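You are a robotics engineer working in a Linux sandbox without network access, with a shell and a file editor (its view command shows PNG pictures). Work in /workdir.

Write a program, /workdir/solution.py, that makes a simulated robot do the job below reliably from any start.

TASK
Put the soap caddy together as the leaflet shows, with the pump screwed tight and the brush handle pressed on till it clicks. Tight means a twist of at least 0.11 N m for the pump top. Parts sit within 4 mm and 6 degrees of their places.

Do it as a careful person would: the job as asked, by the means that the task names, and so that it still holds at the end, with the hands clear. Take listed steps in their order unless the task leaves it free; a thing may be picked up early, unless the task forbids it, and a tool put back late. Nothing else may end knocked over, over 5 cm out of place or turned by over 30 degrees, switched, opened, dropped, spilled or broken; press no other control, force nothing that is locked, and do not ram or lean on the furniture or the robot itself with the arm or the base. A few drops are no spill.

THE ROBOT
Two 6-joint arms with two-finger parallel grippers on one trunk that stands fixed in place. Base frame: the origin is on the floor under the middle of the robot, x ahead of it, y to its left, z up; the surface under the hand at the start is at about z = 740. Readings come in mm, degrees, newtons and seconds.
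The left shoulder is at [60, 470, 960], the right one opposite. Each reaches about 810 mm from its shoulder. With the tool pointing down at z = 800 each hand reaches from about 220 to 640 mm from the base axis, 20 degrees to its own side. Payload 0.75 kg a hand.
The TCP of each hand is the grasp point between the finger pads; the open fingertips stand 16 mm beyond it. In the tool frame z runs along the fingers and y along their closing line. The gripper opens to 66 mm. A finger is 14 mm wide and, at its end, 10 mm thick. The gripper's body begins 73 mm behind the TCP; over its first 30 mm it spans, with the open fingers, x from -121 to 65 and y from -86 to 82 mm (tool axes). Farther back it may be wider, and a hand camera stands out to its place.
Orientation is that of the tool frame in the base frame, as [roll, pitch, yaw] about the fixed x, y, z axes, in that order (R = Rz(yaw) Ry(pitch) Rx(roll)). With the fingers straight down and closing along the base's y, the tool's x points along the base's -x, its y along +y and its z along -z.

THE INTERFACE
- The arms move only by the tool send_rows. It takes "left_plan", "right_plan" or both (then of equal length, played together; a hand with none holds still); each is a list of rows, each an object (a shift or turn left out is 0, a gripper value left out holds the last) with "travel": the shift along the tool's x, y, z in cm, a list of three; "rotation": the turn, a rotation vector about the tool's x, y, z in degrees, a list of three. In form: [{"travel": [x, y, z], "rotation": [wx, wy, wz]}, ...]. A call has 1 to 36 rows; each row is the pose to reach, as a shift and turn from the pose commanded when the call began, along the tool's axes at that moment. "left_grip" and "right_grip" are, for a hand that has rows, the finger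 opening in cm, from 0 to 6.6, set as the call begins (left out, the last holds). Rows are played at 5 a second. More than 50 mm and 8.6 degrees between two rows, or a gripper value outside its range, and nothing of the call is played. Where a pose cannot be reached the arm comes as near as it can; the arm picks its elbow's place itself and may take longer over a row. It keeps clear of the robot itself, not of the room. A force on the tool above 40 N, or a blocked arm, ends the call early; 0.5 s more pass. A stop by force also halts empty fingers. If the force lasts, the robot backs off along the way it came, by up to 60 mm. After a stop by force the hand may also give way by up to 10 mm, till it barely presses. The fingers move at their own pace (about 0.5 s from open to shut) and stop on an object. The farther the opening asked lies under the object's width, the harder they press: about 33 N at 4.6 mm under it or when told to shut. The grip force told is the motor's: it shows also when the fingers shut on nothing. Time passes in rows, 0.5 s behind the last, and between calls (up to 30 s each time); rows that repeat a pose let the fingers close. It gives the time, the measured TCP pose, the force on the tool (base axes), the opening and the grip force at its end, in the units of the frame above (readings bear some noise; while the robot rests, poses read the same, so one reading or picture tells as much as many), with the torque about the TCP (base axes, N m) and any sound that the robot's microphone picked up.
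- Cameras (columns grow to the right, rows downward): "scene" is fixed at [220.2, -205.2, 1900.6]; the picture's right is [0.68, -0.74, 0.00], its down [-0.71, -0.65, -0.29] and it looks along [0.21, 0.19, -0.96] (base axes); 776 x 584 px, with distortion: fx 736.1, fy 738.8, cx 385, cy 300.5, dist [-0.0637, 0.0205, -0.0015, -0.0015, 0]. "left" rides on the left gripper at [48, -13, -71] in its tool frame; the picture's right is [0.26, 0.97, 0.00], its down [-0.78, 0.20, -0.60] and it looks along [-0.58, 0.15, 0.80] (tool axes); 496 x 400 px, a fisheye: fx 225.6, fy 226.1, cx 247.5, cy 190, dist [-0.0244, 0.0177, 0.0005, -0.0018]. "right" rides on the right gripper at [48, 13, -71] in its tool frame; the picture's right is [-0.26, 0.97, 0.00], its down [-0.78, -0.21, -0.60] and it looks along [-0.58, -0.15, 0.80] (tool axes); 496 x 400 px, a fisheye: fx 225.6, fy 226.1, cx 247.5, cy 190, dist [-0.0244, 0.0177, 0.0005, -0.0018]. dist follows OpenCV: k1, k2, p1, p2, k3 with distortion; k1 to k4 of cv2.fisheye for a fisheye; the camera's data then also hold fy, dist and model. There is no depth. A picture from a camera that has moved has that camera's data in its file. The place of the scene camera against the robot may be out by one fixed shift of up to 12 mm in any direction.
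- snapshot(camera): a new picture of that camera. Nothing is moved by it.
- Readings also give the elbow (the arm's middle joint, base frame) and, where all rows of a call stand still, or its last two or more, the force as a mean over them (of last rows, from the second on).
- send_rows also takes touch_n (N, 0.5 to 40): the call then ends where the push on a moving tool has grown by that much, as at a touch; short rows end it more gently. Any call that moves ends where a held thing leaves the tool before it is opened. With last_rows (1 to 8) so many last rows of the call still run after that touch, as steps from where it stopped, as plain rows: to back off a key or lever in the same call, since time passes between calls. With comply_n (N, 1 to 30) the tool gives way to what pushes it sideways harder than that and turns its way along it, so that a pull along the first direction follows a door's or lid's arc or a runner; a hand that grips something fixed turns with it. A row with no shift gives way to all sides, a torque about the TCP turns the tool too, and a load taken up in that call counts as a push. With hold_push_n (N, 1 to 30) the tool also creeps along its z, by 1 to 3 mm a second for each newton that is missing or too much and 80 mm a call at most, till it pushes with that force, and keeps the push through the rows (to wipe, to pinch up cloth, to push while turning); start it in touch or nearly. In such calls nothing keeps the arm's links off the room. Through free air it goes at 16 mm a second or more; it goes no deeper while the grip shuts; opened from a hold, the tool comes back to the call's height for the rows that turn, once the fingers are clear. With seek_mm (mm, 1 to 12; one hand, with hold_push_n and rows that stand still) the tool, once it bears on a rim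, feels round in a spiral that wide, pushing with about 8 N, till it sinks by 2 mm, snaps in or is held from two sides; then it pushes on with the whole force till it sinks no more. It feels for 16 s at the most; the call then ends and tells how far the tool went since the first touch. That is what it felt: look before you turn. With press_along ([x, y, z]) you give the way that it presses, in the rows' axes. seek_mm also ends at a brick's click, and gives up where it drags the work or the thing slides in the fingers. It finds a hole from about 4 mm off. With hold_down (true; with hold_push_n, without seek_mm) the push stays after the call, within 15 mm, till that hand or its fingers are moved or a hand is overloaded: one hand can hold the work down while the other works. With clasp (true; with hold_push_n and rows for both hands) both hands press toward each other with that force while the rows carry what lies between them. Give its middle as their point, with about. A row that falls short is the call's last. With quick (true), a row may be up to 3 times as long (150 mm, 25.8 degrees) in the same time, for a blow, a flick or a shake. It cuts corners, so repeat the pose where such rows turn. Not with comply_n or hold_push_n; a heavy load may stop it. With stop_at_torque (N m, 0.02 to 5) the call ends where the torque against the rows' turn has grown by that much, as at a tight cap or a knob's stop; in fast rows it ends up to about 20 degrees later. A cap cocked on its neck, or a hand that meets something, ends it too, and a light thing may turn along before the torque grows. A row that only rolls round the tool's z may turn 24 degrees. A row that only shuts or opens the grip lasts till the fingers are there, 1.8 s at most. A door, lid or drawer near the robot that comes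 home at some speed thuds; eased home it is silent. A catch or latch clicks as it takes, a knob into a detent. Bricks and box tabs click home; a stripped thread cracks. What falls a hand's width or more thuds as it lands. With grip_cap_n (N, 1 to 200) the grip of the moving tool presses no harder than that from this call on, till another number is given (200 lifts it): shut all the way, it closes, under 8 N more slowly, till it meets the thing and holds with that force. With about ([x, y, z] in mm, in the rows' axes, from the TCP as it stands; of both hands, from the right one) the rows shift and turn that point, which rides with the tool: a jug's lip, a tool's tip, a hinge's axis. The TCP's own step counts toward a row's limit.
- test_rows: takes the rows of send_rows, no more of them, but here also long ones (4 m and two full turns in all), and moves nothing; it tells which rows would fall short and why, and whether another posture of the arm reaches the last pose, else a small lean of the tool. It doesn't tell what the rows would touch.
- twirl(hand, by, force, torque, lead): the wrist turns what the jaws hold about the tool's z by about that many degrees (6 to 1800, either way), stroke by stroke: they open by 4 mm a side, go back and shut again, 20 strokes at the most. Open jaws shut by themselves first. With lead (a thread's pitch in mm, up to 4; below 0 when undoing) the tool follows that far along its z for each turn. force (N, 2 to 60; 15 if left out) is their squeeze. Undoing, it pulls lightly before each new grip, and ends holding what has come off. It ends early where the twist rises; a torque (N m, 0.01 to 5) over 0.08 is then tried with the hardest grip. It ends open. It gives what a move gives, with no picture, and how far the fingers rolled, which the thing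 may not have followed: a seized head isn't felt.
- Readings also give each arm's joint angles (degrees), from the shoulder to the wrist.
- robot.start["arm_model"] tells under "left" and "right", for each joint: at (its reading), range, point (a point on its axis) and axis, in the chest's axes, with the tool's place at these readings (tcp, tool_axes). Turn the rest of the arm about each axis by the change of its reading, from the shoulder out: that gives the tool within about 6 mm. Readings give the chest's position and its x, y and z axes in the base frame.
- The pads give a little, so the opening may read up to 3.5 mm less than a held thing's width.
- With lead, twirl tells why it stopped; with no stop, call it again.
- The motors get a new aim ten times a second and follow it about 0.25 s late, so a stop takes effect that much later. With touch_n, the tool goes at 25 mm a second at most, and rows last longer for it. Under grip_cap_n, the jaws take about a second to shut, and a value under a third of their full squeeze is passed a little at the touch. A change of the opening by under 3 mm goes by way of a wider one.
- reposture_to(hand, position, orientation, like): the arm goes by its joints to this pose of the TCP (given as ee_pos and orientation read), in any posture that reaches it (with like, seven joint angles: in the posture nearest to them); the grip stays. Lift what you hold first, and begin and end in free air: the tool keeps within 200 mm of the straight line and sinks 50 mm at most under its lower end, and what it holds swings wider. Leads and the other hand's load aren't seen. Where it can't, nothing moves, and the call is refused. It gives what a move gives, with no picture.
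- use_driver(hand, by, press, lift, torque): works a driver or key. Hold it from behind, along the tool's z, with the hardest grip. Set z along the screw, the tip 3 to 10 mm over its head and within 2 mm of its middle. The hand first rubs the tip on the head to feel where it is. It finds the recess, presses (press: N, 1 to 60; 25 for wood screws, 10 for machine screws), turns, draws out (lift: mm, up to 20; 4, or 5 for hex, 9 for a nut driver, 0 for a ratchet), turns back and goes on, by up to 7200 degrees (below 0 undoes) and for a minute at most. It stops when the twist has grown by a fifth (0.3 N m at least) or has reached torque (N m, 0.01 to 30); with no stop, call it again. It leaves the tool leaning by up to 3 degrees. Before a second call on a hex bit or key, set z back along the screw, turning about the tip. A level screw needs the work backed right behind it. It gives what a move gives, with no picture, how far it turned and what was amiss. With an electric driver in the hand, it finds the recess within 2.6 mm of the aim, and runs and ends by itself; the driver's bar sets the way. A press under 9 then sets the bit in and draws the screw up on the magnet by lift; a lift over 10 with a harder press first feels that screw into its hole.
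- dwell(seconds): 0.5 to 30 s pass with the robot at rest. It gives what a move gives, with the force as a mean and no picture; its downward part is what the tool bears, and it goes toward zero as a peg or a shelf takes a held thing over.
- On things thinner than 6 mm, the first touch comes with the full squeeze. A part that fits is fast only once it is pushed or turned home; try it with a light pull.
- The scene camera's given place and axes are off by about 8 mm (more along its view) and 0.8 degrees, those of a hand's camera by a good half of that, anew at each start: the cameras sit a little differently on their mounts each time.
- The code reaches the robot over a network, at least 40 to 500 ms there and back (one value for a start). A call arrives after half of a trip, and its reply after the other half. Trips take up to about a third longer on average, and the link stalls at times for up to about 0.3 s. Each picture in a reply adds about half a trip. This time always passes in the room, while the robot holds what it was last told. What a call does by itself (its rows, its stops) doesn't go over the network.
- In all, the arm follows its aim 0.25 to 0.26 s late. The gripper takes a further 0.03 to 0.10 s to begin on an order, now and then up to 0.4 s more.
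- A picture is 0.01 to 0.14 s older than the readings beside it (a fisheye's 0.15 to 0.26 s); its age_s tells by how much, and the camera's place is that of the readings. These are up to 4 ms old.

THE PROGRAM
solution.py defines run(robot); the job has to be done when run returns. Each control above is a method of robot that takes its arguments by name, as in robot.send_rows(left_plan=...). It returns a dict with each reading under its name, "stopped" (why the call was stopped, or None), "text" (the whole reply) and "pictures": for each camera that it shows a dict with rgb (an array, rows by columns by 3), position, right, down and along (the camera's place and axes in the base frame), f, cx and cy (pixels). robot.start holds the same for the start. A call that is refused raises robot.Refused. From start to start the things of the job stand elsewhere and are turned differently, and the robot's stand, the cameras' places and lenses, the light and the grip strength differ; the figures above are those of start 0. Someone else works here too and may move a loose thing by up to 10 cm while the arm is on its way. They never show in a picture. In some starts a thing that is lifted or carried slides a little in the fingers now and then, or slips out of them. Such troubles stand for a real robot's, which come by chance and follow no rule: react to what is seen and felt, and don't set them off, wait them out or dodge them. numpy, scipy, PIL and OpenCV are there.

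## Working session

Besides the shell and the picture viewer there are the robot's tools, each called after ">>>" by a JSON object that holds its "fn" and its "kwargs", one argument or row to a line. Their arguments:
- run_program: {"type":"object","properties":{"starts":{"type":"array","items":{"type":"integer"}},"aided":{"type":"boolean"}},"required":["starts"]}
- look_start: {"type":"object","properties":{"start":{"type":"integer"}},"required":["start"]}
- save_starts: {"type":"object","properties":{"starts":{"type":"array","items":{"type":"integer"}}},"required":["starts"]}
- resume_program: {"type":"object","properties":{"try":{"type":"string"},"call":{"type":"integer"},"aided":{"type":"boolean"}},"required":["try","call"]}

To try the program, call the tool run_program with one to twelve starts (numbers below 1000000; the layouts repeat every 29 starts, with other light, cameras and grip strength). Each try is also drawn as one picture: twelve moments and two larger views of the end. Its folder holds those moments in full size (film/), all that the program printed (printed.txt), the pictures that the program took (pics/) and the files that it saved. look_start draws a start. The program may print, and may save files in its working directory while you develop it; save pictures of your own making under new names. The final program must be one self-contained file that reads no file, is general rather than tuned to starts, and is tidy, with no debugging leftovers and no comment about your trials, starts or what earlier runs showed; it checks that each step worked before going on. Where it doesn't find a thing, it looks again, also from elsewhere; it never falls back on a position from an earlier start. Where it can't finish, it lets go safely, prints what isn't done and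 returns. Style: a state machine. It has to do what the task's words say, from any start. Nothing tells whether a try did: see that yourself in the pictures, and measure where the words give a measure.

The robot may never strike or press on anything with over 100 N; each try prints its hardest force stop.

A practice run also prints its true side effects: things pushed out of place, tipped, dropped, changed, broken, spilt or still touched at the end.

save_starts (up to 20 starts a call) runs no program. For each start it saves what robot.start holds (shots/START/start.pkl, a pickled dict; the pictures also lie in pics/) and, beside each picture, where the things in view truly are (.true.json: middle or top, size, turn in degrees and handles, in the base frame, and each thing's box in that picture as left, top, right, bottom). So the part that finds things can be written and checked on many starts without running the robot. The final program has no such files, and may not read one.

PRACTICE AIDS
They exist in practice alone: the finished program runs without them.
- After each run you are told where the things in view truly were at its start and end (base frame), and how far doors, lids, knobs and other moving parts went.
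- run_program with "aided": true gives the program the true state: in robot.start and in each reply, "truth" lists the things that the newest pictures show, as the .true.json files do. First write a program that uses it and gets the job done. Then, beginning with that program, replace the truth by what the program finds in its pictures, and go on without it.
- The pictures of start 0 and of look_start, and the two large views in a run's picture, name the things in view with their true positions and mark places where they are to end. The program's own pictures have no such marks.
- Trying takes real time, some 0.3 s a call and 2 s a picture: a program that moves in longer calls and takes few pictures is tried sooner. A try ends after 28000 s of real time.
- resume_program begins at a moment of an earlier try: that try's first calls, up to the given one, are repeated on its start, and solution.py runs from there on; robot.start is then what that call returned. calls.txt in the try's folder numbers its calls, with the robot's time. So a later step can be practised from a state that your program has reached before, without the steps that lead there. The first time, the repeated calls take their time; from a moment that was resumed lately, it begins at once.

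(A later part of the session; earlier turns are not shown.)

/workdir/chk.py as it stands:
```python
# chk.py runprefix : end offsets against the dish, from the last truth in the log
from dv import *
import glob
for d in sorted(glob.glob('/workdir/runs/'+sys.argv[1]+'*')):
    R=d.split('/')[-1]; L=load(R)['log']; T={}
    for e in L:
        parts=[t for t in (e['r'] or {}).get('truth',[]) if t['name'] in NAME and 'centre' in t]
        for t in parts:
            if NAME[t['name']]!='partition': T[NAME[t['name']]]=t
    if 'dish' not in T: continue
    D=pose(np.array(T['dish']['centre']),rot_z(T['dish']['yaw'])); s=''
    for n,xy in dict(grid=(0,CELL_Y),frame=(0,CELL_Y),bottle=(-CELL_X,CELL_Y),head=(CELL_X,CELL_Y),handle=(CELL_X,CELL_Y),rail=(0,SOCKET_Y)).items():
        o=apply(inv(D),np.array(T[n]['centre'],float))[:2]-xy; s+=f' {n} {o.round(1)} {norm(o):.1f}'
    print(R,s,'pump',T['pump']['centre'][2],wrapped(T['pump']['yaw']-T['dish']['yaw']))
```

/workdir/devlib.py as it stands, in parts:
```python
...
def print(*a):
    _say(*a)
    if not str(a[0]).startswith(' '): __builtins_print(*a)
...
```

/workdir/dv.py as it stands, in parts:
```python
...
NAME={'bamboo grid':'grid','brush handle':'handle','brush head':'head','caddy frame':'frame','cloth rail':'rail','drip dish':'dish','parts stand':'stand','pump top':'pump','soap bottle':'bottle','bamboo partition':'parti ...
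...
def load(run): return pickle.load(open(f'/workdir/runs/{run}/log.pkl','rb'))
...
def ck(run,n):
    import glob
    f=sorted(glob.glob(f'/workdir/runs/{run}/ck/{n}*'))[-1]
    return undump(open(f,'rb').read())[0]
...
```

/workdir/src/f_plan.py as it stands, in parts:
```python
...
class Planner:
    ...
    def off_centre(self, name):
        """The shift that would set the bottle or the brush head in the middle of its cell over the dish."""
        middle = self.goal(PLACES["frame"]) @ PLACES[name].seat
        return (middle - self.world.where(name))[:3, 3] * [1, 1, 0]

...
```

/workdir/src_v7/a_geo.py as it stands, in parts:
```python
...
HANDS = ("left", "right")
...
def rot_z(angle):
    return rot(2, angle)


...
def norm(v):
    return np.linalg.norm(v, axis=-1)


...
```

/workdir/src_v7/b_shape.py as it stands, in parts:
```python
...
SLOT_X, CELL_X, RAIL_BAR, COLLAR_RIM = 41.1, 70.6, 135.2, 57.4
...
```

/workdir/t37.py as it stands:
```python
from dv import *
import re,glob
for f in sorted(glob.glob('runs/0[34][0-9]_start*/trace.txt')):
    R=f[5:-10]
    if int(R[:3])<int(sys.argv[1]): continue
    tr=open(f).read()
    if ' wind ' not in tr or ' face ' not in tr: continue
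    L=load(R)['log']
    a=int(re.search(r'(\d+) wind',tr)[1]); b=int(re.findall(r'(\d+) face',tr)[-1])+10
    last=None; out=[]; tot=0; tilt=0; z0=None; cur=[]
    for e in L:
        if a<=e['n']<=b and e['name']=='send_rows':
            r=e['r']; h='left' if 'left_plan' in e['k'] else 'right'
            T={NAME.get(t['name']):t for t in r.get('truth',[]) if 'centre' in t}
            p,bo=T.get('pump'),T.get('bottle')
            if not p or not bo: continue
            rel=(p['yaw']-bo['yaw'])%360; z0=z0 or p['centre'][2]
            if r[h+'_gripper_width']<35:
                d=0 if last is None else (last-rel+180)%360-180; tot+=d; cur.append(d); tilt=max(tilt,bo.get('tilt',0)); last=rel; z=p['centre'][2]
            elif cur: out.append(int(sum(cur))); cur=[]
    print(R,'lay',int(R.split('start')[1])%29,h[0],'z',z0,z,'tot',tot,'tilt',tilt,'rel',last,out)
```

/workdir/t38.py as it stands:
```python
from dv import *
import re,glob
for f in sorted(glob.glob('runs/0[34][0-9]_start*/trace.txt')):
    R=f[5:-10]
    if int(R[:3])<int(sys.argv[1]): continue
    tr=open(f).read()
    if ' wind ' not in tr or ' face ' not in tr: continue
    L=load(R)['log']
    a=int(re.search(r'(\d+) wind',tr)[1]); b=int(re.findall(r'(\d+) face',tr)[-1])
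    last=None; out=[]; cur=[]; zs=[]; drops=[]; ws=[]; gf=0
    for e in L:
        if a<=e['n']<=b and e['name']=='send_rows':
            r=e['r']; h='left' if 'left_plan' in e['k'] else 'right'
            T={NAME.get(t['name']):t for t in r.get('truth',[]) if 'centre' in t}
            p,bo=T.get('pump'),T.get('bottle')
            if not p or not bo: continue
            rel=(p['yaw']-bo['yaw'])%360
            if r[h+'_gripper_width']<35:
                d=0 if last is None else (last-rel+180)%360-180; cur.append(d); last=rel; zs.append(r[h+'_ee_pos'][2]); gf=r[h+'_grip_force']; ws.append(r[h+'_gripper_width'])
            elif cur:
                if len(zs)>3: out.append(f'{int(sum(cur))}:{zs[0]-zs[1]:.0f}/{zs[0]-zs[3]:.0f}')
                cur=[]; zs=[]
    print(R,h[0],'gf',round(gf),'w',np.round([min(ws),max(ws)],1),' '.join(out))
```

```bash
cd /workdir; export OMP_NUM_THREADS=1 OPENBLAS_NUM_THREADS=1; cp -r src src_v8; python t37.py 46; python t38.py 46; python chk.py 046; for r in runs/046*; do echo $r; grep -E 'twists|  face' $r/trace.txt | cut -c1-130; done | head -120
```

```text
046_start195 lay 21 r z 856.0 848.0 tot 1079.0 tilt 1 rel 110.0 [175, 175, 173, 176, 179, 173, 29, 0, -1]
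046_start196 lay 22 l z 856.0 847.0 tot 1080.0 tilt 1 rel 214.0 [176, 178, 176, 178, 174, 175, 22, 0, 1]
046_start203 lay 0 l z 856.0 847.0 tot 1081.0 tilt 1 rel 133.0 [177, 177, 176, 176, 174, 176, 25, 0]
046_start206 lay 3 r z 856.0 847.0 tot 1080.0 tilt 1 rel 119.0 [177, 179, 178, 179, 177, 177, 13, 0, 0]
046_start208 lay 5 r z 856.0 847.0 tot 1080.0 tilt 1 rel 115.0 [178, 179, 178, 179, 178, 178, 10, -1, 1]
046_start209 lay 6 l z 856.0 847.0 tot 1080.0 tilt 1 rel 230.0 [176, 176, 175, 175, 178, 173, 27, 0, 0]
046_start210 lay 7 l z 856.0 847.0 tot 1080.0 tilt 1 rel 190.0 [177, 178, 178, 176, 178, 175, 18, 0, 0]
046_start211 lay 8 l z 856.0 847.0 tot 1080.0 tilt 1 rel 274.0 [179, 177, 176, 178, 178, 176, 15, 1, 0]
046_start212 lay 9 l z 856.0 847.0 tot 1080.0 tilt 1 rel 147.0 [178, 178, 177, 176, 178, 175, 18, -1, 1]
046_start213 lay 10 l z 856.0 847.0 tot 1080.0 tilt 1 rel 326.0 [179, 174, 178, 177, 178, 175, 19, 0, 0]
046_start195 r gf 28 w [20.4 21. ] 175:3/5 175:4/6 173:1/6 176:1/3 179:1/3 173:5/6 29:1/2 0:1/1
046_start196 l gf 23 w [20.4 21. ] 176:1/3 178:1/2 176:2/5 178:1/4 174:2/6 175:3/5 22:2/2 0:3/4
046_start203 l gf 26 w [20.2 20.7] 177:3/4 177:1/3 176:2/4 176:2/4 174:4/6 176:2/4 25:4/4
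046_start206 l gf 33 w [20.  20.7] 177:1/2 179:1/2 178:1/2 179:1/2 177:1/2 177:1/3 13:1/1 0:1/1
046_start208 l gf 22 w [20.4 20.8] 178:3/5 179:3/4 178:3/4 179:3/4 178:2/3 178:4/5 10:2/2 -1:3/3
046_start209 l gf 22 w [20.3 21. ] 176:2/5 176:2/4 175:2/5 175:3/5 178:2/3 173:6/7 27:5/6 0:6/6
046_start210 l gf 23 w [20.5 20.9] 177:1/2 178:1/3 178:1/3 176:1/5 178:2/2 175:1/4 18:5/5 0:3/3
046_start211 l gf 32 w [20.3 20.7] 179:1/2 177:1/2 176:1/2 178:1/2 178:1/2 176:1/2 15:2/4 1:2/3
046_start212 l gf 33 w [20.2 20.7] 178:1/3 178:1/2 177:1/2 176:1/3 178:1/2 175:1/3 18:4/4 -1:4/5
046_start213 l gf 31 w [20.2 20.7] 179:1/2 174:1/4 178:1/3 177:1/3 178:1/2 175:2/5 19:5/5 0:6/6
046_start195  grid [ 0.  -0.1] 0.1 frame [ 0.  -0.1] 0.1 bottle [ 0.6 -3.1] 3.2 head [-1.6  1.9] 2.5 handle [-1.6  1.9] 2.5 rail [ 0.  -0.2] 0.2 pump 847.0 0.0
046_start196  grid [-0.8 -0.1] 0.8 frame [-0.8 -0.1] 0.8 bottle [-1.2  1.6] 2.0 head [-2.3 -0.9] 2.5 handle [-2.3 -0.9] 2.5 rail [-0.6 -0.2] 0.7 pump 847.0 0.0
046_start203  grid [ 0.5 -0.2] 0.5 frame [-1.5 -0.6] 1.6 bottle [-0.8 -1.7] 1.9 head [0.7 1.1] 1.3 handle [0.7 1.1] 1.3 rail [-0.5  0.3] 0.6 pump 847.0 -1.0
046_start206  grid [ 0.5 -0.1] 0.5 frame [-0.5 -0.1] 0.5 bottle [1.  1.5] 1.8 head [-0.  -0.6] 0.6 handle [-0.  -0.6] 0.6 rail [-0.3 -0.2] 0.3 pump 847.0 1.0
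046_start208  grid [ 0.5 -0.1] 0.5 frame [-0.6  0.8] 1.0 bottle [-0.6  2.4] 2.5 head [0.1 1.2] 1.2 handle [0.  2.2] 2.2 rail [1.1 0.1] 1.1 pump 847.0 0.0
046_start209  grid [ 0.  -0.1] 0.1 frame [-1.  -1.1] 1.5 bottle [-1.4 -2.1] 2.5 head [-1.6 -0.1] 1.6 handle [-1.6 -0.1] 1.6 rail [-1.  -0.2] 1.0 pump 847.0 1.0
046_start210  grid [-0.8 -0.1] 0.8 frame [-0.8  0.9] 1.2 bottle [-0.2 -0.3] 0.4 head [-2.3  0.1] 2.4 handle [-2.3  0.1] 2.4 rail [-0.6 -0.2] 0.7 pump 847.0 1.0
046_start211  grid [-0.2 -0.1] 0.3 frame [0.8 0.9] 1.2 bottle [0.4 1.1] 1.2 head [0.2 0.7] 0.7 handle [0.2 0.7] 0.7 rail [-0.3  0.8] 0.9 pump 847.0 0.0
046_start212  grid [-0.5 -0.1] 0.5 frame [-0.5  0.9] 1.0 bottle [0.1 1.4] 1.4 head [1.  1.4] 1.7 handle [1.  1.4] 1.7 rail [ 0.3 -0.2] 0.3 pump 847.0 1.0
046_start213  grid [-0.2 -0.1] 0.3 frame [-0.2 -0.1] 0.3 bottle [ 1.3 -1.9] 2.3 head [ 1.2 -0.4] 1.2 handle [ 1.2 -0.4] 1.2 rail [-0.4 -0.2] 0.4 pump 847.0 0.0
runs/046_start195
  twists [0.03, 0.0, 0.02] [0.8, -0.2, -3.0] [   0.1   -0.1   46.2   -0.2   -0.2 -174.5]
  twists [-0.05, 0.04, 0.06] [2.8, 3.0, -1.4] [-0.7 -0.3 44.3 -0.2  0.2  9.5]
  twists [0.06, 0.07, 0.05] [3.0, 4.9, -0.6] [   0.2    0.1   42.4   -0.     0.2 -168. ]
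  twists [0.03, 0.03, 0.02] [6.6, 8.4, 0.4] [-0.6 -0.4 41.4 -0.1  0.4 15.3]
  twists [0.02, 0.06, 0.04] [1.4, 0.9, -2.2] [  -0.1   -0.1   39.7   -0.1   -0.1 -165.3]
  twists [0.04, 0.03, 0.07] [0.1, 0.8, -1.6] [-0.9 -0.5 38.3 -0.2  0.5 19.8]
  twists [0.2, 0.24, 0.19] [5.7, 8.0, 0.8] [   0.4    0.2   38.    -0.     0.3 -157.3]
  twists [0.22, 0.26, 0.27] [0.9, 1.6, -1.7] [-1.2 -0.8 38.6 -0.2  0.2 29.8]
  face 182.23714725259305 [ 1.2  2.3 -0. ]
  face -0.9483594531723867 [ 1.6 -0.1 -0. ]
runs/046_start196
  twists [0.02, -0.01, 0.03] [0.4, -0.7, -2.7] [ -0.2  -0.2  46.2  -0.3   0.1 -66.2]
  twists [0.04, -0.01, -0.02] [1.0, -1.0, -2.4] [ -0.1   0.1  45.3  -0.    0.  113.1]
  twists [0.02, -0.02, 0.02] [0.4, -0.2, -2.0] [ -0.3  -0.   43.6  -0.4  -0.  -65.1]
  twists [0.04, 0.0, 0.0] [0.3, -0.9, -2.6] [  0.3  -0.2  42.2  -0.2  -0.2 116.5]
  twists [0.05, 0.05, 0.02] [1.4, -0.6, -2.0] [ -0.4   0.1  40.4  -0.3   0.1 -61.9]
  twists [0.01, 0.0, 0.06] [0.7, -0.8, -2.0] [  0.7  -0.7  39.4  -0.1  -0.2 124. ]
  twists [0.18, 0.16, 0.2] [0.3, -0.7, -2.9] [ -0.9   0.8  39.6  -0.2  -0.  -48.4]
  twists [0.16, 0.16, 0.21] [0.8, 0.1, -2.1] [  1.5  -1.5  38.9  -0.1   0.3 143.3]
  face 282.06262173270454 [ 3.2 -1.4 -0. ]
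  face 2.6063219685250374 [-0.7  0.1 -0. ]
runs/046_start203
  twists [0.06, 0.06, 0.02] [0.4, -0.2, -2.4] [  0.2  -0.6  44.5  -0.1   0.  107.3]
  twists [0.0, 0.08, 0.08] [0.3, 0.2, -2.7] [ -0.1  -0.1  43.3  -0.3   0.1 -72.6]
  twists [0.01, 0.02, 0.08] [0.9, -0.6, -2.4] [ -0.1  -0.4  42.5   0.1   0.4 109.2]
  twists [0.02, 0.03, 0.05] [0.8, -0.8, -2.6] [ -0.4   0.1  40.8  -0.3   0.4 -69.1]
  twists [0.04, 0.07, 0.05] [0.4, -1.6, -1.9] [  0.4  -0.7  39.8   0.   -0.2 116.3]
  twists [0.04, 0.05, 0.08] [1.5, -1.2, -2.4] [ -0.4  -0.   37.7  -0.3   0.2 -62.7]
  twists [0.23, 0.27, 0.23] [0.1, 0.0, -2.1] [  0.6  -1.3  37.1   0.1   0.3 125.4]
  face 255.64246610225928 [ 2.4 -2.2 -0. ]
  face -0.9035762099236706 [ 1.6 -0.5 -0. ]
runs/046_start206
  twists [0.1, 0.02, 0.01] [0.8, -0.5, -2.5] [  0.   -0.4  46.3  -0.2  -0.2 -70.4]
  twists [0.06, 0.06, 0.03] [0.3, -0.5, -3.1] [ -0.1   0.1  44.9  -0.1   0.1 108.4]
  twists [0.06, 0.05, 0.04] [0.0, -0.7, -2.3] [ -0.1  -0.   43.1  -0.2  -0.1 -70.5]
  twists [0.09, 0.09, 0.05] [1.0, 0.7, -2.1] [ -0.1  -0.   41.2  -0.1   0.2 108.5]
  twists [0.07, 0.07, 0.07] [0.1, 0.2, -2.1] [ -0.3  -0.2  39.8  -0.2  -0.1 -70.8]
  twists [0.07, 0.06, 0.13] [0.6, -0.8, -2.7] [  0.   -0.1  38.2  -0.2   0.1 108.9]
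  twists [0.2, 0.25, 0.22] [0.9, -0.6, -2.7] [ -0.3   0.2  38.4  -0.1   0.1 -68.5]
  twists [0.27, 0.22, 0.23] [0.1, -0.3, -3.0] [  0.1  -0.6  38.5  -0.    0.3 114.1]
  face 159.33345477296118 [ 0.2 -2.6 -0. ]
  face -0.013705081502706662 [-1.   1.2 -0. ]
runs/046_start208
  twists [0.02, 0.02, 0.0] [0.6, 0.3, -2.2] [ 0.3 -0.1 46.3 -0.1 -0.3 23.3]
  twists [0.05, 0.04, 0.06] [1.2, -1.3, -1.7] [  -0.4   -0.2   45.     0.2   -0.  -159.9]
  twists [0.07, 0.03, 0.01] [0.6, -1.1, -2.9] [-0.1 -0.1 43.9  0.  -0.2 22.3]
  twists [0.06, -0.01, 0.01] [1.2, -1.2, -2.4] [  -0.1   -0.1   42.4    0.3    0.  -159.6]
  twists [0.03, 0.05, 0.05] [-0.7, 0.6, -3.1] [-0.  -0.1 40.5 -0.1 -0.1 21.4]
  twists [0.08, 0.05, 0.17] [0.6, -0.9, -2.6] [  -0.1   -0.2   38.8    0.2   -0.1 -160.1]
  twists [0.23, 0.16, 0.19] [-0.3, 0.3, -2.5] [-0.6 -0.4 38.8 -0.2  0.1 25. ]
  twists [0.19, 0.2, 0.15] [0.9, -1.2, -1.8] [   0.9    0.3   38.8    0.3   -0.2 -150.4]
  face 162.87960663089564 [-0.2 -3.2 -0. ]
  face -1.1789453575355395 [-1.1 -0.3 -0. ]
runs/046_start209
  twists [0.04, 0.08, 0.0] [2.0, -0.7, -3.3] [ -0.5   0.5  46.6   0.3   0.1 -27.3]
  twists [0.0, 0.06, 0.05] [-0.5, -0.2, -1.5] [  0.1   0.1  45.   -0.   -0.2 152.9]
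  twists [0.07, 0.04, 0.03] [0.3, -1.1, -1.6] [ -0.6   0.1  42.8  -0.2   0.2 -24.3]
  twists [0.02, 0.04, 0.0] [1.0, -0.7, -2.4] [  0.6  -0.   41.2  -0.3  -0.4 158.3]
  twists [0.02, 0.02, 0.02] [0.1, -0.5, -1.9] [ -0.1   0.2  40.    0.1  -0.1 -19.7]
  twists [0.04, 0.08, 0.07] [1.4, -1.3, -1.6] [  0.7   0.1  38.4  -0.3  -0.3 163.3]
  twists [0.25, 0.27, 0.21] [0.7, -1.4, -2.2] [-2.5  0.6 39.   0.1 -0.1 -1.9]
  twists [0.13, 0.21, 0.18] [0.1, 0.1, -1.4] [   2.3    0.5   39.2    0.5    0.5 -169.3]
  face 74.58820842562119 [-2.4  0.6  0. ]
  face -0.009278122404651867 [ 1.5 -1.4  0. ]
  face -0.11838912507712962 [ 0.7 -0.9  0. ]
runs/046_start210
  twists [0.04, -0.01, 0.04] [0.8, -1.2, -2.5] [ -0.   -0.3  47.4  -0.2  -0.1 -77.3]
  twists [0.05, 0.01, 0.03] [0.8, -0.9, -2.4] [ -0.1  -0.   46.3  -0.    0.2 102.4]
  twists [0.08, -0.03, 0.01] [0.1, -0.3, -2.8] [ -0.3   0.   44.5  -0.3   0.2 -76.6]
  twists [0.0, 0.03, 0.0] [-0.5, -0.5, -2.2] [ -0.1  -0.5  43.3   0.1   0.4 105.1]
  twists [0.04, 0.03, -0.02] [0.5, -1.1, -2.1] [ -0.1  -0.1  41.5  -0.3   0.  -74.4]
  twists [0.0, 0.02, 0.1] [1.0, -0.2, -2.3] [ -0.   -0.5  40.2   0.1   0.2 107.9]
  twists [0.16, 0.19, 0.19] [0.1, -1.8, -2.8] [ -1.    1.7  39.7  -0.    0.6 -59.6]
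  twists [0.14, 0.2, 0.28] [0.6, -1.0, -1.7] [ -1.1   0.4  39.7  -0.4   0.5 133.7]
  face 195.47209360135176 [-2.1 -0.7 -0. ]
  face -1.929704636221274 [-1.5 -2.5 -0. ]
  face -0.7030850733232938 [ 0.6  0.6 -0. ]
runs/046_start211
  twists [0.05, 0.1, 0.09] [-0.2, 0.4, -2.9] [ -0.4  -0.2  46.8  -0.3   0.3 -73.5]
  twists [0.09, 0.09, 0.08] [0.8, 0.1, -2.2] [ -0.1  -0.3  45.7   0.1   0.2 107.9]
  twists [0.06, 0.08, 0.09] [0.9, 0.6, -2.4] [ -0.3  -0.2  44.1  -0.3   0.1 -72.5]
  twists [0.05, 0.06, 0.08] [-0.1, -0.2, -3.1] [ -0.1  -0.2  42.3  -0.1   0.2 107.4]
  twists [0.09, 0.06, 0.07] [0.6, 0.7, -2.7] [ -0.4  -0.2  40.6  -0.3   0.2 -72.9]
  twists [0.07, 0.08, 0.21] [0.0, -0.4, -2.9] [ -0.1  -0.5  39.    0.    0.4 108.8]
  twists [0.14, 0.19, 0.19] [0.1, 0.1, -2.6] [ -0.9   1.5  38.5  -0.    0.7 -60.6]
  twists [0.25, 0.23, 0.21] [-0.4, 0.2, -2.6] [ -0.8   1.   39.1   0.1   0.6 134.3]
  face 197.20228542504563 [-0.8 -0.9 -0. ]
  face -1.5498578464211903 [-0.1  0.4 -0. ]
runs/046_start212
  twists [0.06, 0.07, 0.06] [0.0, -0.3, -2.2] [  -0.5   -0.3   47.5   -0.3    0.2 -125.3]
  twists [0.0, 0.02, 0.04] [0.7, -0.5, -2.4] [-0.5 -0.6 46.3  0.   0.2 58.3]
  twists [0.03, 0.08, 0.04] [0.2, -0.7, -3.4] [  -0.4   -0.4   44.7   -0.3    0.1 -123.8]
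  twists [0.06, 0.08, 0.07] [-0.1, -0.6, -1.9] [-0.7 -1.1 43.6  0.   0.  62.7]
  twists [0.02, 0.05, 0.04] [0.2, 0.7, -1.9] [  -0.4   -0.5   42.3   -0.2    0.  -119.9]
  twists [0.04, 0.03, 0.09] [0.3, -0.7, -2.1] [-0.4 -1.  40.4 -0.1  0.1 65.5]
  twists [0.18, 0.21, 0.3] [0.9, -0.1, -3.2] [   0.3    1.3   40.1    0.1    0.3 -105.8]
  twists [0.19, 0.22, 0.26] [-0.1, 0.4, -2.2] [-0.1  0.8 39.2 -0.5  0.5 95.7]
  face 218.42221288787908 [-0.1 -1.7  0. ]
  face -3.3624478810983334 [ 1.3 -0.7 -0. ]
  face 0.015953396834348155 [ 1.1  0.8 -0. ]
runs/046_start213
  twists [-0.01, 0.04, 0.01] [0.1, -0.9, -2.0] [-0.3  0.1 46.9  0.3  0.3 59.8]
  twists [0.0, 0.02, 0.08] [1.0, 0.5, -2.5] [   0.2    0.5   45.2   -0.1    0.1 -116.6]
  twists [0.01, 0.07, 0.04] [-0.2, 0.5, -2.1] [-0.3 -0.3 43.7  0.1  0.2 65.6]
  twists [0.0, 0.01, 0.04] [0.9, -1.8, -2.5] [  -0.2   -0.    41.7   -0.3    0.1 -114.6]
  twists [0.03, 0.04, -0.02] [0.8, -1.5, -2.5] [-0.4 -0.5 40.1 -0.1  0.5 66.8]
  twists [0.02, 0.04, 0.07] [0.3, -0.9, -3.3] [  -0.1    0.3   38.5   -0.2    0.2 -111.3]
  twists [0.2, 0.16, 0.16] [0.4, 0.6, -2.0] [-0.8 -2.2 38.4 -0.   0.3 81.2]
  twists [0.17, 0.2, 0.21] [1.1, -1.4, -1.9] [ -0.3   1.8  37.8   0.    0.3 -87.1]
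  face 51.834444699338036 [-0.1  0.5 -0. ]
  face -0.02587638527656111 [ 2.5  1.6 -0. ]
  face -0.7349932481458552 [ 1.2  1.  -0. ]
```

```bash
cd /workdir; export OMP_NUM_THREADS=1 OPENBLAS_NUM_THREADS=1; cat > t42.py <<'E'
from dv import *
import glob,os
for r in sorted(glob.glob(f'runs/{sys.argv[1]}_*')):
    run=os.path.basename(r); L=load(run)['log']; j=ck(run,'*zend'); w=j.world; p=j.planner
    T={}
    for e in L:
        for t in (e['r'] or {}).get('truth') or []:
            if t['name'] in NAME and 'size' in t: T[NAME[t['name']]]=t
    d=T['dish']; a=d.get('turn',d.get('turn_deg'))
    if a is None: print(d); break
    R=rot_z(a); out=[]
    for n,x in (('bottle',-CELL_X),('handle',CELL_X)):
        want=np.array(d['centre'])+R@[x,0,0]+R@[0,-14,0]
        out.append(f"{n} true {(want-T[n]['centre'])[:2]} est {p.off_centre('head' if n=='handle' else n)[:2]}")
    F=[e['r'][h+'_wrist_force'] for e in L if e['name']=='send_rows' and e['r'] for h in HANDS if h+'_plan' in e['k'] and abs(e['r'][h+'_moment'][2])>0.13 and 19<e['r'][h+'_gripper_width']<22]
    print(run,*out,'F',np.round([f[2] for f in F]), np.round(max([norm(np.array(f)) for f in F]+[0])))
E
python t42.py 046; cat chk.py | head -30
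```

```text
{'name': 'drip dish', 'centre': [422.0, -81.0, 758.0], 'size': [226.0, 104.0, 36.0], 'yaw': -90.0, 'tilt': 0, 'foot_top_z': [740.0, 776.0]}
# chk.py runprefix : end offsets against the dish, from the last truth in the log
from dv import *
import glob
for d in sorted(glob.glob('/workdir/runs/'+sys.argv[1]+'*')):
    R=d.split('/')[-1]; L=load(R)['log']; T={}
    for e in L:
        parts=[t for t in (e['r'] or {}).get('truth',[]) if t['name'] in NAME and 'centre' in t]
        for t in parts:
            if NAME[t['name']]!='partition': T[NAME[t['name']]]=t
    if 'dish' not in T: continue
    D=pose(np.array(T['dish']['centre']),rot_z(T['dish']['yaw'])); s=''
    for n,xy in dict(grid=(0,CELL_Y),frame=(0,CELL_Y),bottle=(-CELL_X,CELL_Y),head=(CELL_X,CELL_Y),handle=(CELL_X,CELL_Y),rail=(0,SOCKET_Y)).items():
        o=apply(inv(D),np.array(T[n]['centre'],float))[:2]-xy; s+=f' {n} {o.round(1)} {norm(o):.1f}'
    print(R,s,'pump',T['pump']['centre'][2],wrapped(T['pump']['yaw']-T['dish']['yaw']))
```

```bash
cd /workdir; export OMP_NUM_THREADS=1 OPENBLAS_NUM_THREADS=1; sed -i "s/a=d.get('turn',d.get('turn_deg'))/a=d['yaw']/; s/R@\[0,-14,0\]/R@[0,CELL_Y,0]/" t42.py; python t42.py 046; python t42.py 044; for r in runs/046*; do grep -E '  inspect' $r/trace.txt | cut -c1-70; done
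```

```text
046_start195 bottle true [3.1 0.6] est [2.57 0.14] handle true [-1.9 -1.6] est [-1.06 -1.63] F [25. 32. 24. 25. 38. 29.] 38.0
046_start196 bottle true [-1.67 -1.17] est [-1.73  0.29] handle true [ 0.87 -2.35] est [-0.85 -0.58] F [23. 23. 29. 24. 28. 29.] 30.0
046_start203 bottle true [ 1.57 -1.06] est [ 2.82 -0.93] handle true [-0.95  0.89] est [-1.38  1.47] F [25. 25. 27.] 27.0
046_start206 bottle true [-1.43  1.04] est [-1.2   0.27] handle true [ 0.64 -0.07] est [-0.27 -0.58] F [26. 28. 28. 25. 30. 29.] 30.0
046_start208 bottle true [-2.44 -0.33] est [-1.59 -0.49] handle true [-2.2   0.24] est [-2.09  1.82] F [29. 26. 28. 27. 29. 26. 24.] 29.0
046_start209 bottle true [ 2.1 -1.4] est [ 1.45 -0.45] handle true [ 0.1 -1.6] est [ 0.16 -1.79] F [24. 29. 32. 29. 28.] 32.0
046_start210 bottle true [ 0.33 -0.17] est [-0.04  0.28] handle true [-0.13 -2.35] est [ 0.87 -1.65] F [25. 26. 29. 23. 30. 30.] 31.0
046_start211 bottle true [-1.13  0.35] est [-0.91  0.66] handle true [-0.67  0.17] est [-0.42 -0.3 ] F [26. 22. 24. 26. 23. 23. 23.] 27.0
046_start212 bottle true [-1.36  0.07] est [-0.38  0.59] handle true [-1.43  0.96] est [-1.37  0.8 ] F [25. 24. 31. 22. 29. 26.] 32.0
046_start213 bottle true [1.87 1.35] est [2.16 0.68] handle true [0.33 1.17] est [-0.32  1.24] F [26. 26. 29. 23. 24. 27.] 29.0
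044_start189 bottle true [-1.4   0.38] est [-1.79 -0.33] handle true [-0.19 -0.77] est [ 0.39 -0.76] F [] 0
044_start194 bottle true [-0.9 -1.4] est [-1.01  0.1 ] handle true [0.1 0.4] est [-0.52  1.19] F [] 0
044_start201 bottle true [-1.43 -0.96] est [-0.49 -0.7 ] handle true [-1.36 -1.07] est [-1.48  0.59] F [] 0
044_start202 bottle true [-0.68 -0.09] est [-0.12  0.65] handle true [-0.77 -1.56] est [-0.27 -0.46] F [] 0
044_start203 bottle true [ 0.57 -1.06] est [ 0.38 -0.23] handle true [-0.95  0.89] est [-0.57  1.8 ] F [] 0
044_start204 bottle true [1.   0.12] est [ 0.8  -0.62] handle true [1.31 0.46] est [ 0.08 -0.55] F [] 0
044_start205 bottle true [-1.69 -0.46] est [ 0.86 -0.11] handle true [-1.   -0.12] est [-0.92  2.48] F [] 0
044_start206 bottle true [-2.43 -2.96] est [-0.34 -1.99] handle true [-1.36 -1.07] est [-0.26 -0.64] F [] 0
044_start207 bottle true [-0.12  1.65] est [-0.88  1.  ] handle true [0.83 0.04] est [1.04 0.35] F [] 0
044_start208 bottle true [-0.44 -0.33] est [ 0.33 -0.39] handle true [0.8  0.24] est [0.51 2.38] F [] 0
  inspect -0.6737419601093535 [ 2.6  0.1 -0. ] {'grid': array([ 0. , -
  inspect 1.6213544816094156 [-1.7  0.3 -0. ] {'grid': array([-0.9,  0
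  inspect -0.02491658160900556 [ 2.8 -0.9 -0. ] {'grid': array([ 1.5, 
  inspect 1.8383449074675013 [-1.2  0.3 -0. ] {'grid': array([ 0.9,  0
  inspect -0.0815233842551919 [-1.6 -0.5 -0. ] {'grid': array([ 1.8, -
  inspect 0.9202056597341937 [ 1.5 -0.4  0. ] {'grid': array([ 2.6, -0
  inspect 0.3471919194594477 [-0.   0.3 -0. ] {'grid': array([-0.7, -0
  inspect -1.4059123265486448 [-0.9  0.7  0. ] {'grid': array([ 1.9, -
  inspect -0.2549651676231406 [-0.4  0.6 -0. ] {'grid': array([ 0.5, -
  inspect 0.8992213472545245 [ 2.2  0.7 -0. ] {'grid': array([-0.4,  0
```

```bash
cd /workdir; for r in 046_start203 046_start208 046_start196 046_start211; do echo == $r; grep -v -E '^    arrive|^   look' runs/$r/trace.txt | grep -B9 -A14 -m1 'catches' | cut -c1-150; done
```

```text
== 046_start203
  width 57.6 of 57.8 [ 1.4 -0.6  0.7  0.   0.1 -0.2]
65 lift frame t=179 real=604
  slid [-1.9 -0.   1.5  0.   0.3 -0.3] sunk 31.630907639874003 30.0
67 carry frame t=181 real=609
68 watch frame t=186 real=617
69 insert frame t=199 real=645
  hover [ 0.9 -0.2 15.   0.1 -0.3  0. ] [0.3 0.3 0.2 0.2 0.1 0.2]
  settled [ 0.6  0.9 11.8  0.2 -0.2  0. ]
  lowered -4.0 [ 1.1  1.8  7.6  0.3 -0.3  0.1]
In insert: the frame catches
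80 recover frame t=218 real=692
83 choose frame t=222 real=703
83 carry frame t=222 real=703
85 watch frame t=232 real=719
86 insert frame t=248 real=758
  hover [ 0.  -1.  13.4 -0.4 -0.3 -0.1] [0.3 0.2 0.2 0.2 0.1 0.2]
  settled [ 0.1  0.2 13.1 -0.  -0.2 -0.1]
  lowered -4.0 [ 0.7  0.9  7.2  0.1 -0.3  0.1]
In insert: the frame catches
95 recover frame t=263 real=798
98 choose frame t=267 real=812
98 carry frame t=267 real=812
100 watch frame t=277 real=831
101 insert frame t=291 real=858
== 046_start208
  width 57.7 of 57.8 [-0.5  0.3  1.5 -0.2 -0.1  0.2]
83 lift frame t=256 real=733
  slid [ 0.5 -0.1  1.4 -0.  -0.2  0.1] sunk 31.475342875346783 30.0
85 carry frame t=258 real=740
86 watch frame t=266 real=751
87 insert frame t=274 real=768
  hover [-0.7  0.4 13.2 -0.1 -0.1  0.1] [0.3 0.3 0.3 0.2 0.1 0.2]
  settled [ 0.2 -0.2 12.  -0.1 -0.1  0.1]
  lowered -4.0 [ 0.6  0.8  7.3  0.  -0.3 -0.1]
In insert: the frame catches
97 recover frame t=294 real=814
100 choose frame t=298 real=824
100 carry frame t=298 real=824
102 watch frame t=306 real=838
103 insert frame t=315 real=862
  hover [-0.4  0.  14.6  0.1 -0.   0.1] [0.3 0.3 0.3 0.2 0.1 0.2]
  settled [ 0.4  0.4 12.5 -0.1 -0.2 -0. ]
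  lowered -4.0 [-0.   0.7  0.1 -0.1 -0.2 -0.1]
111 press frame t=331 real=900
  pressed [-0.3  0.6 -0.4 -0.1  0.1  0.1] [-1.2, 1.0, 5.5] 0
114 release frame t=333 real=912
118 check frame t=342 real=925
  placed frame [ 0.   0.9 -0.5  0.  -0.1  0.1]
120 choose frame t=342 real=936
== 046_start196
  width 57.8 of 57.8 [-0.9  0.2  0.1 -0.1  0.  -0. ]
89 lift frame t=252 real=742
  slid [-0.4  0.2 -0.1  0.3 -0.1  0.1] sunk 30.085334118040436 30.0
91 carry frame t=254 real=748
92 watch frame t=259 real=757
93 insert frame t=269 real=779
  hover [-0.6 -1.3 13.6 -0.  -0.1  0.1] [0.3 0.3 0.3 0.2 0.1 0.2]
  settled [-0.4  0.4 11.8 -0.  -0.   0.1]
  lowered -4.0 [ 1.3  0.3  7.8  0.1 -0.5  0.2]
In insert: the frame catches
104 recover frame t=288 real=823
107 choose frame t=292 real=832
107 carry frame t=292 real=832
109 watch frame t=298 real=843
110 insert frame t=308 real=869
  hover [-1.   0.8 13.2  0.   0.1  0.1] [0.3 0.3 0.3 0.2 0.1 0.2]
  settled [-0.4 -0.3 10.3  0.2  0.2  0. ]
  lowered -4.0 [ 1.4 -0.6 -0.2  0.1 -0.1 -0.1]
121 press frame t=328 real=918
  pressed [ 1.4 -0.4 -0.3  0.3  0.   0.1] [0.8, -0.1, 3.7] 0
124 release frame t=330 real=926
128 check frame t=337 real=936
  placed frame [ 1.1 -0.6 -0.1  0.   0.2  0.1]
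130 choose frame t=337 real=942
== 046_start211
  width 49.7 of 51 [-1.2 -0.3  0.7 -0.   0.2  0.2]
94 lift partition 1 t=250 real=745
  slid [ 0.7 -0.1  0.1  0.1 -0.3 -0.1] sunk 6.946386494080166 6.560758761669298
96 carry partition 1 t=252 real=751
97 watch partition 1 t=259 real=762
98 insert partition 1 t=268 real=782
  hover [-1.8 -0.7 65.4  0.2 -0.5  0.7] [0.3 0.3 0.2 0.2 0.2 0.3]
  settled [-0.2  0.4 64.5 -0.2  0.   0.1]
  lowered 46.0 [-3.9  2.6 59.2  0.6  1.5  0.1]
In insert: the partition 1 catches
107 recover partition 1 t=284 real=823
110 choose partition 1 t=288 real=833
110 carry partition 1 t=288 real=833
112 watch partition 1 t=294 real=844
113 insert partition 1 t=304 real=865
  hover [-0.3 -0.6 65.9 -0.  -0.3  0.5] [0.3 0.3 0.2 0.2 0.2 0.3]
  settled [-0.2  0.1 63.1 -0.1  0.  -0.1]
  lowered 46.0 [-1.3  0.8 47.4  0.   0.2 -0.3]
  lowered 34.5 [-1.   1.2 36.2 -0.   0.2 -0.4]
  lowered 23.0 [-0.6  0.8 25.2  0.   0.2 -0.3]
  lowered 11.5 [-0.4  0.5 14.3  0.3  0.1 -0.1]
  lowered 0.0 [ 0.2 -0.1  0.4  0.2  0.2 -0.1]
128 press partition 1 t=331 real=919
  pressed [-0.4 -0.3  0.1 -0.2  0.9 -0.1] [0.9, 2.0, 4.6] 0
```

```bash
cd /workdir; grep -n 'DEV' src/[a-e]_*.py; cat t28.py; grep -n -E 'notes|trials|\.note\b|self\.last' src/*.py | grep -v DEV
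```

```text
src/e_world.py:298:        self.last = (edges, moves[k], strain[k])  # DEV
src/e_world.py:338:        self.note = f"{name} {share:.2f}/{self.last[2]:.0f}" if length else ""  # DEV
src/e_world.py:351:        self.notes = []  # DEV
src/e_world.py:354:            self.note = name + " -"  # DEV
src/e_world.py:356:            self.notes.append(self.note)  # DEV
src/e_world.py:425:        self.trials = sorted([t[:2] for t in trials])[::-1]  # DEV
src/e_world.py:467:        print("   nozzle", round(between(M, best)[5]), round(now, 2), round(then, 2))  # DEV
src/e_world.py:525:        self.trials = []  # DEV
src/e_world.py:534:            self.trials.append(round(float(share), 2))  # DEV
src/e_world.py:538:        print("   adopt", name, self.trials, name in self.base and between(poses[0], self.where(name)))  # DEV
from dv import *
R=sys.argv[1]; a,b=int(sys.argv[2]),int(sys.argv[3]); nm=sys.argv[4]; h=sys.argv[5]
L=load(R)['log']
for e in L:
    if a<=e['n']<=b:
        r=e['r']; T=[t for t in (r or {}).get('truth',[]) if NAME.get(t['name'])==nm and 'centre' in t]
        print(e['n'],e['name'],e['k'].get('camera',''),r.get('time_s'),r.get(h+'_ee_pos'),r.get(h+'_orientation'),r.get(h+'_gripper_width'),r.get(h+'_wrist_force'),[(v['centre'],v.get('yaw'),v.get('tilt')) for v in T],r.get('heard') or '')
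src/e_world.py:417:        trials = []
src/e_world.py:421:            if score > 0.2 and not any(norm(between(M, t[2])) < 5 for t in trials):
src/e_world.py:424:                trials.append((score + share * (length > 30), share, M, x, P))
src/e_world.py:426:        best = max(trials, key=lambda t: t[0], default=None)
```

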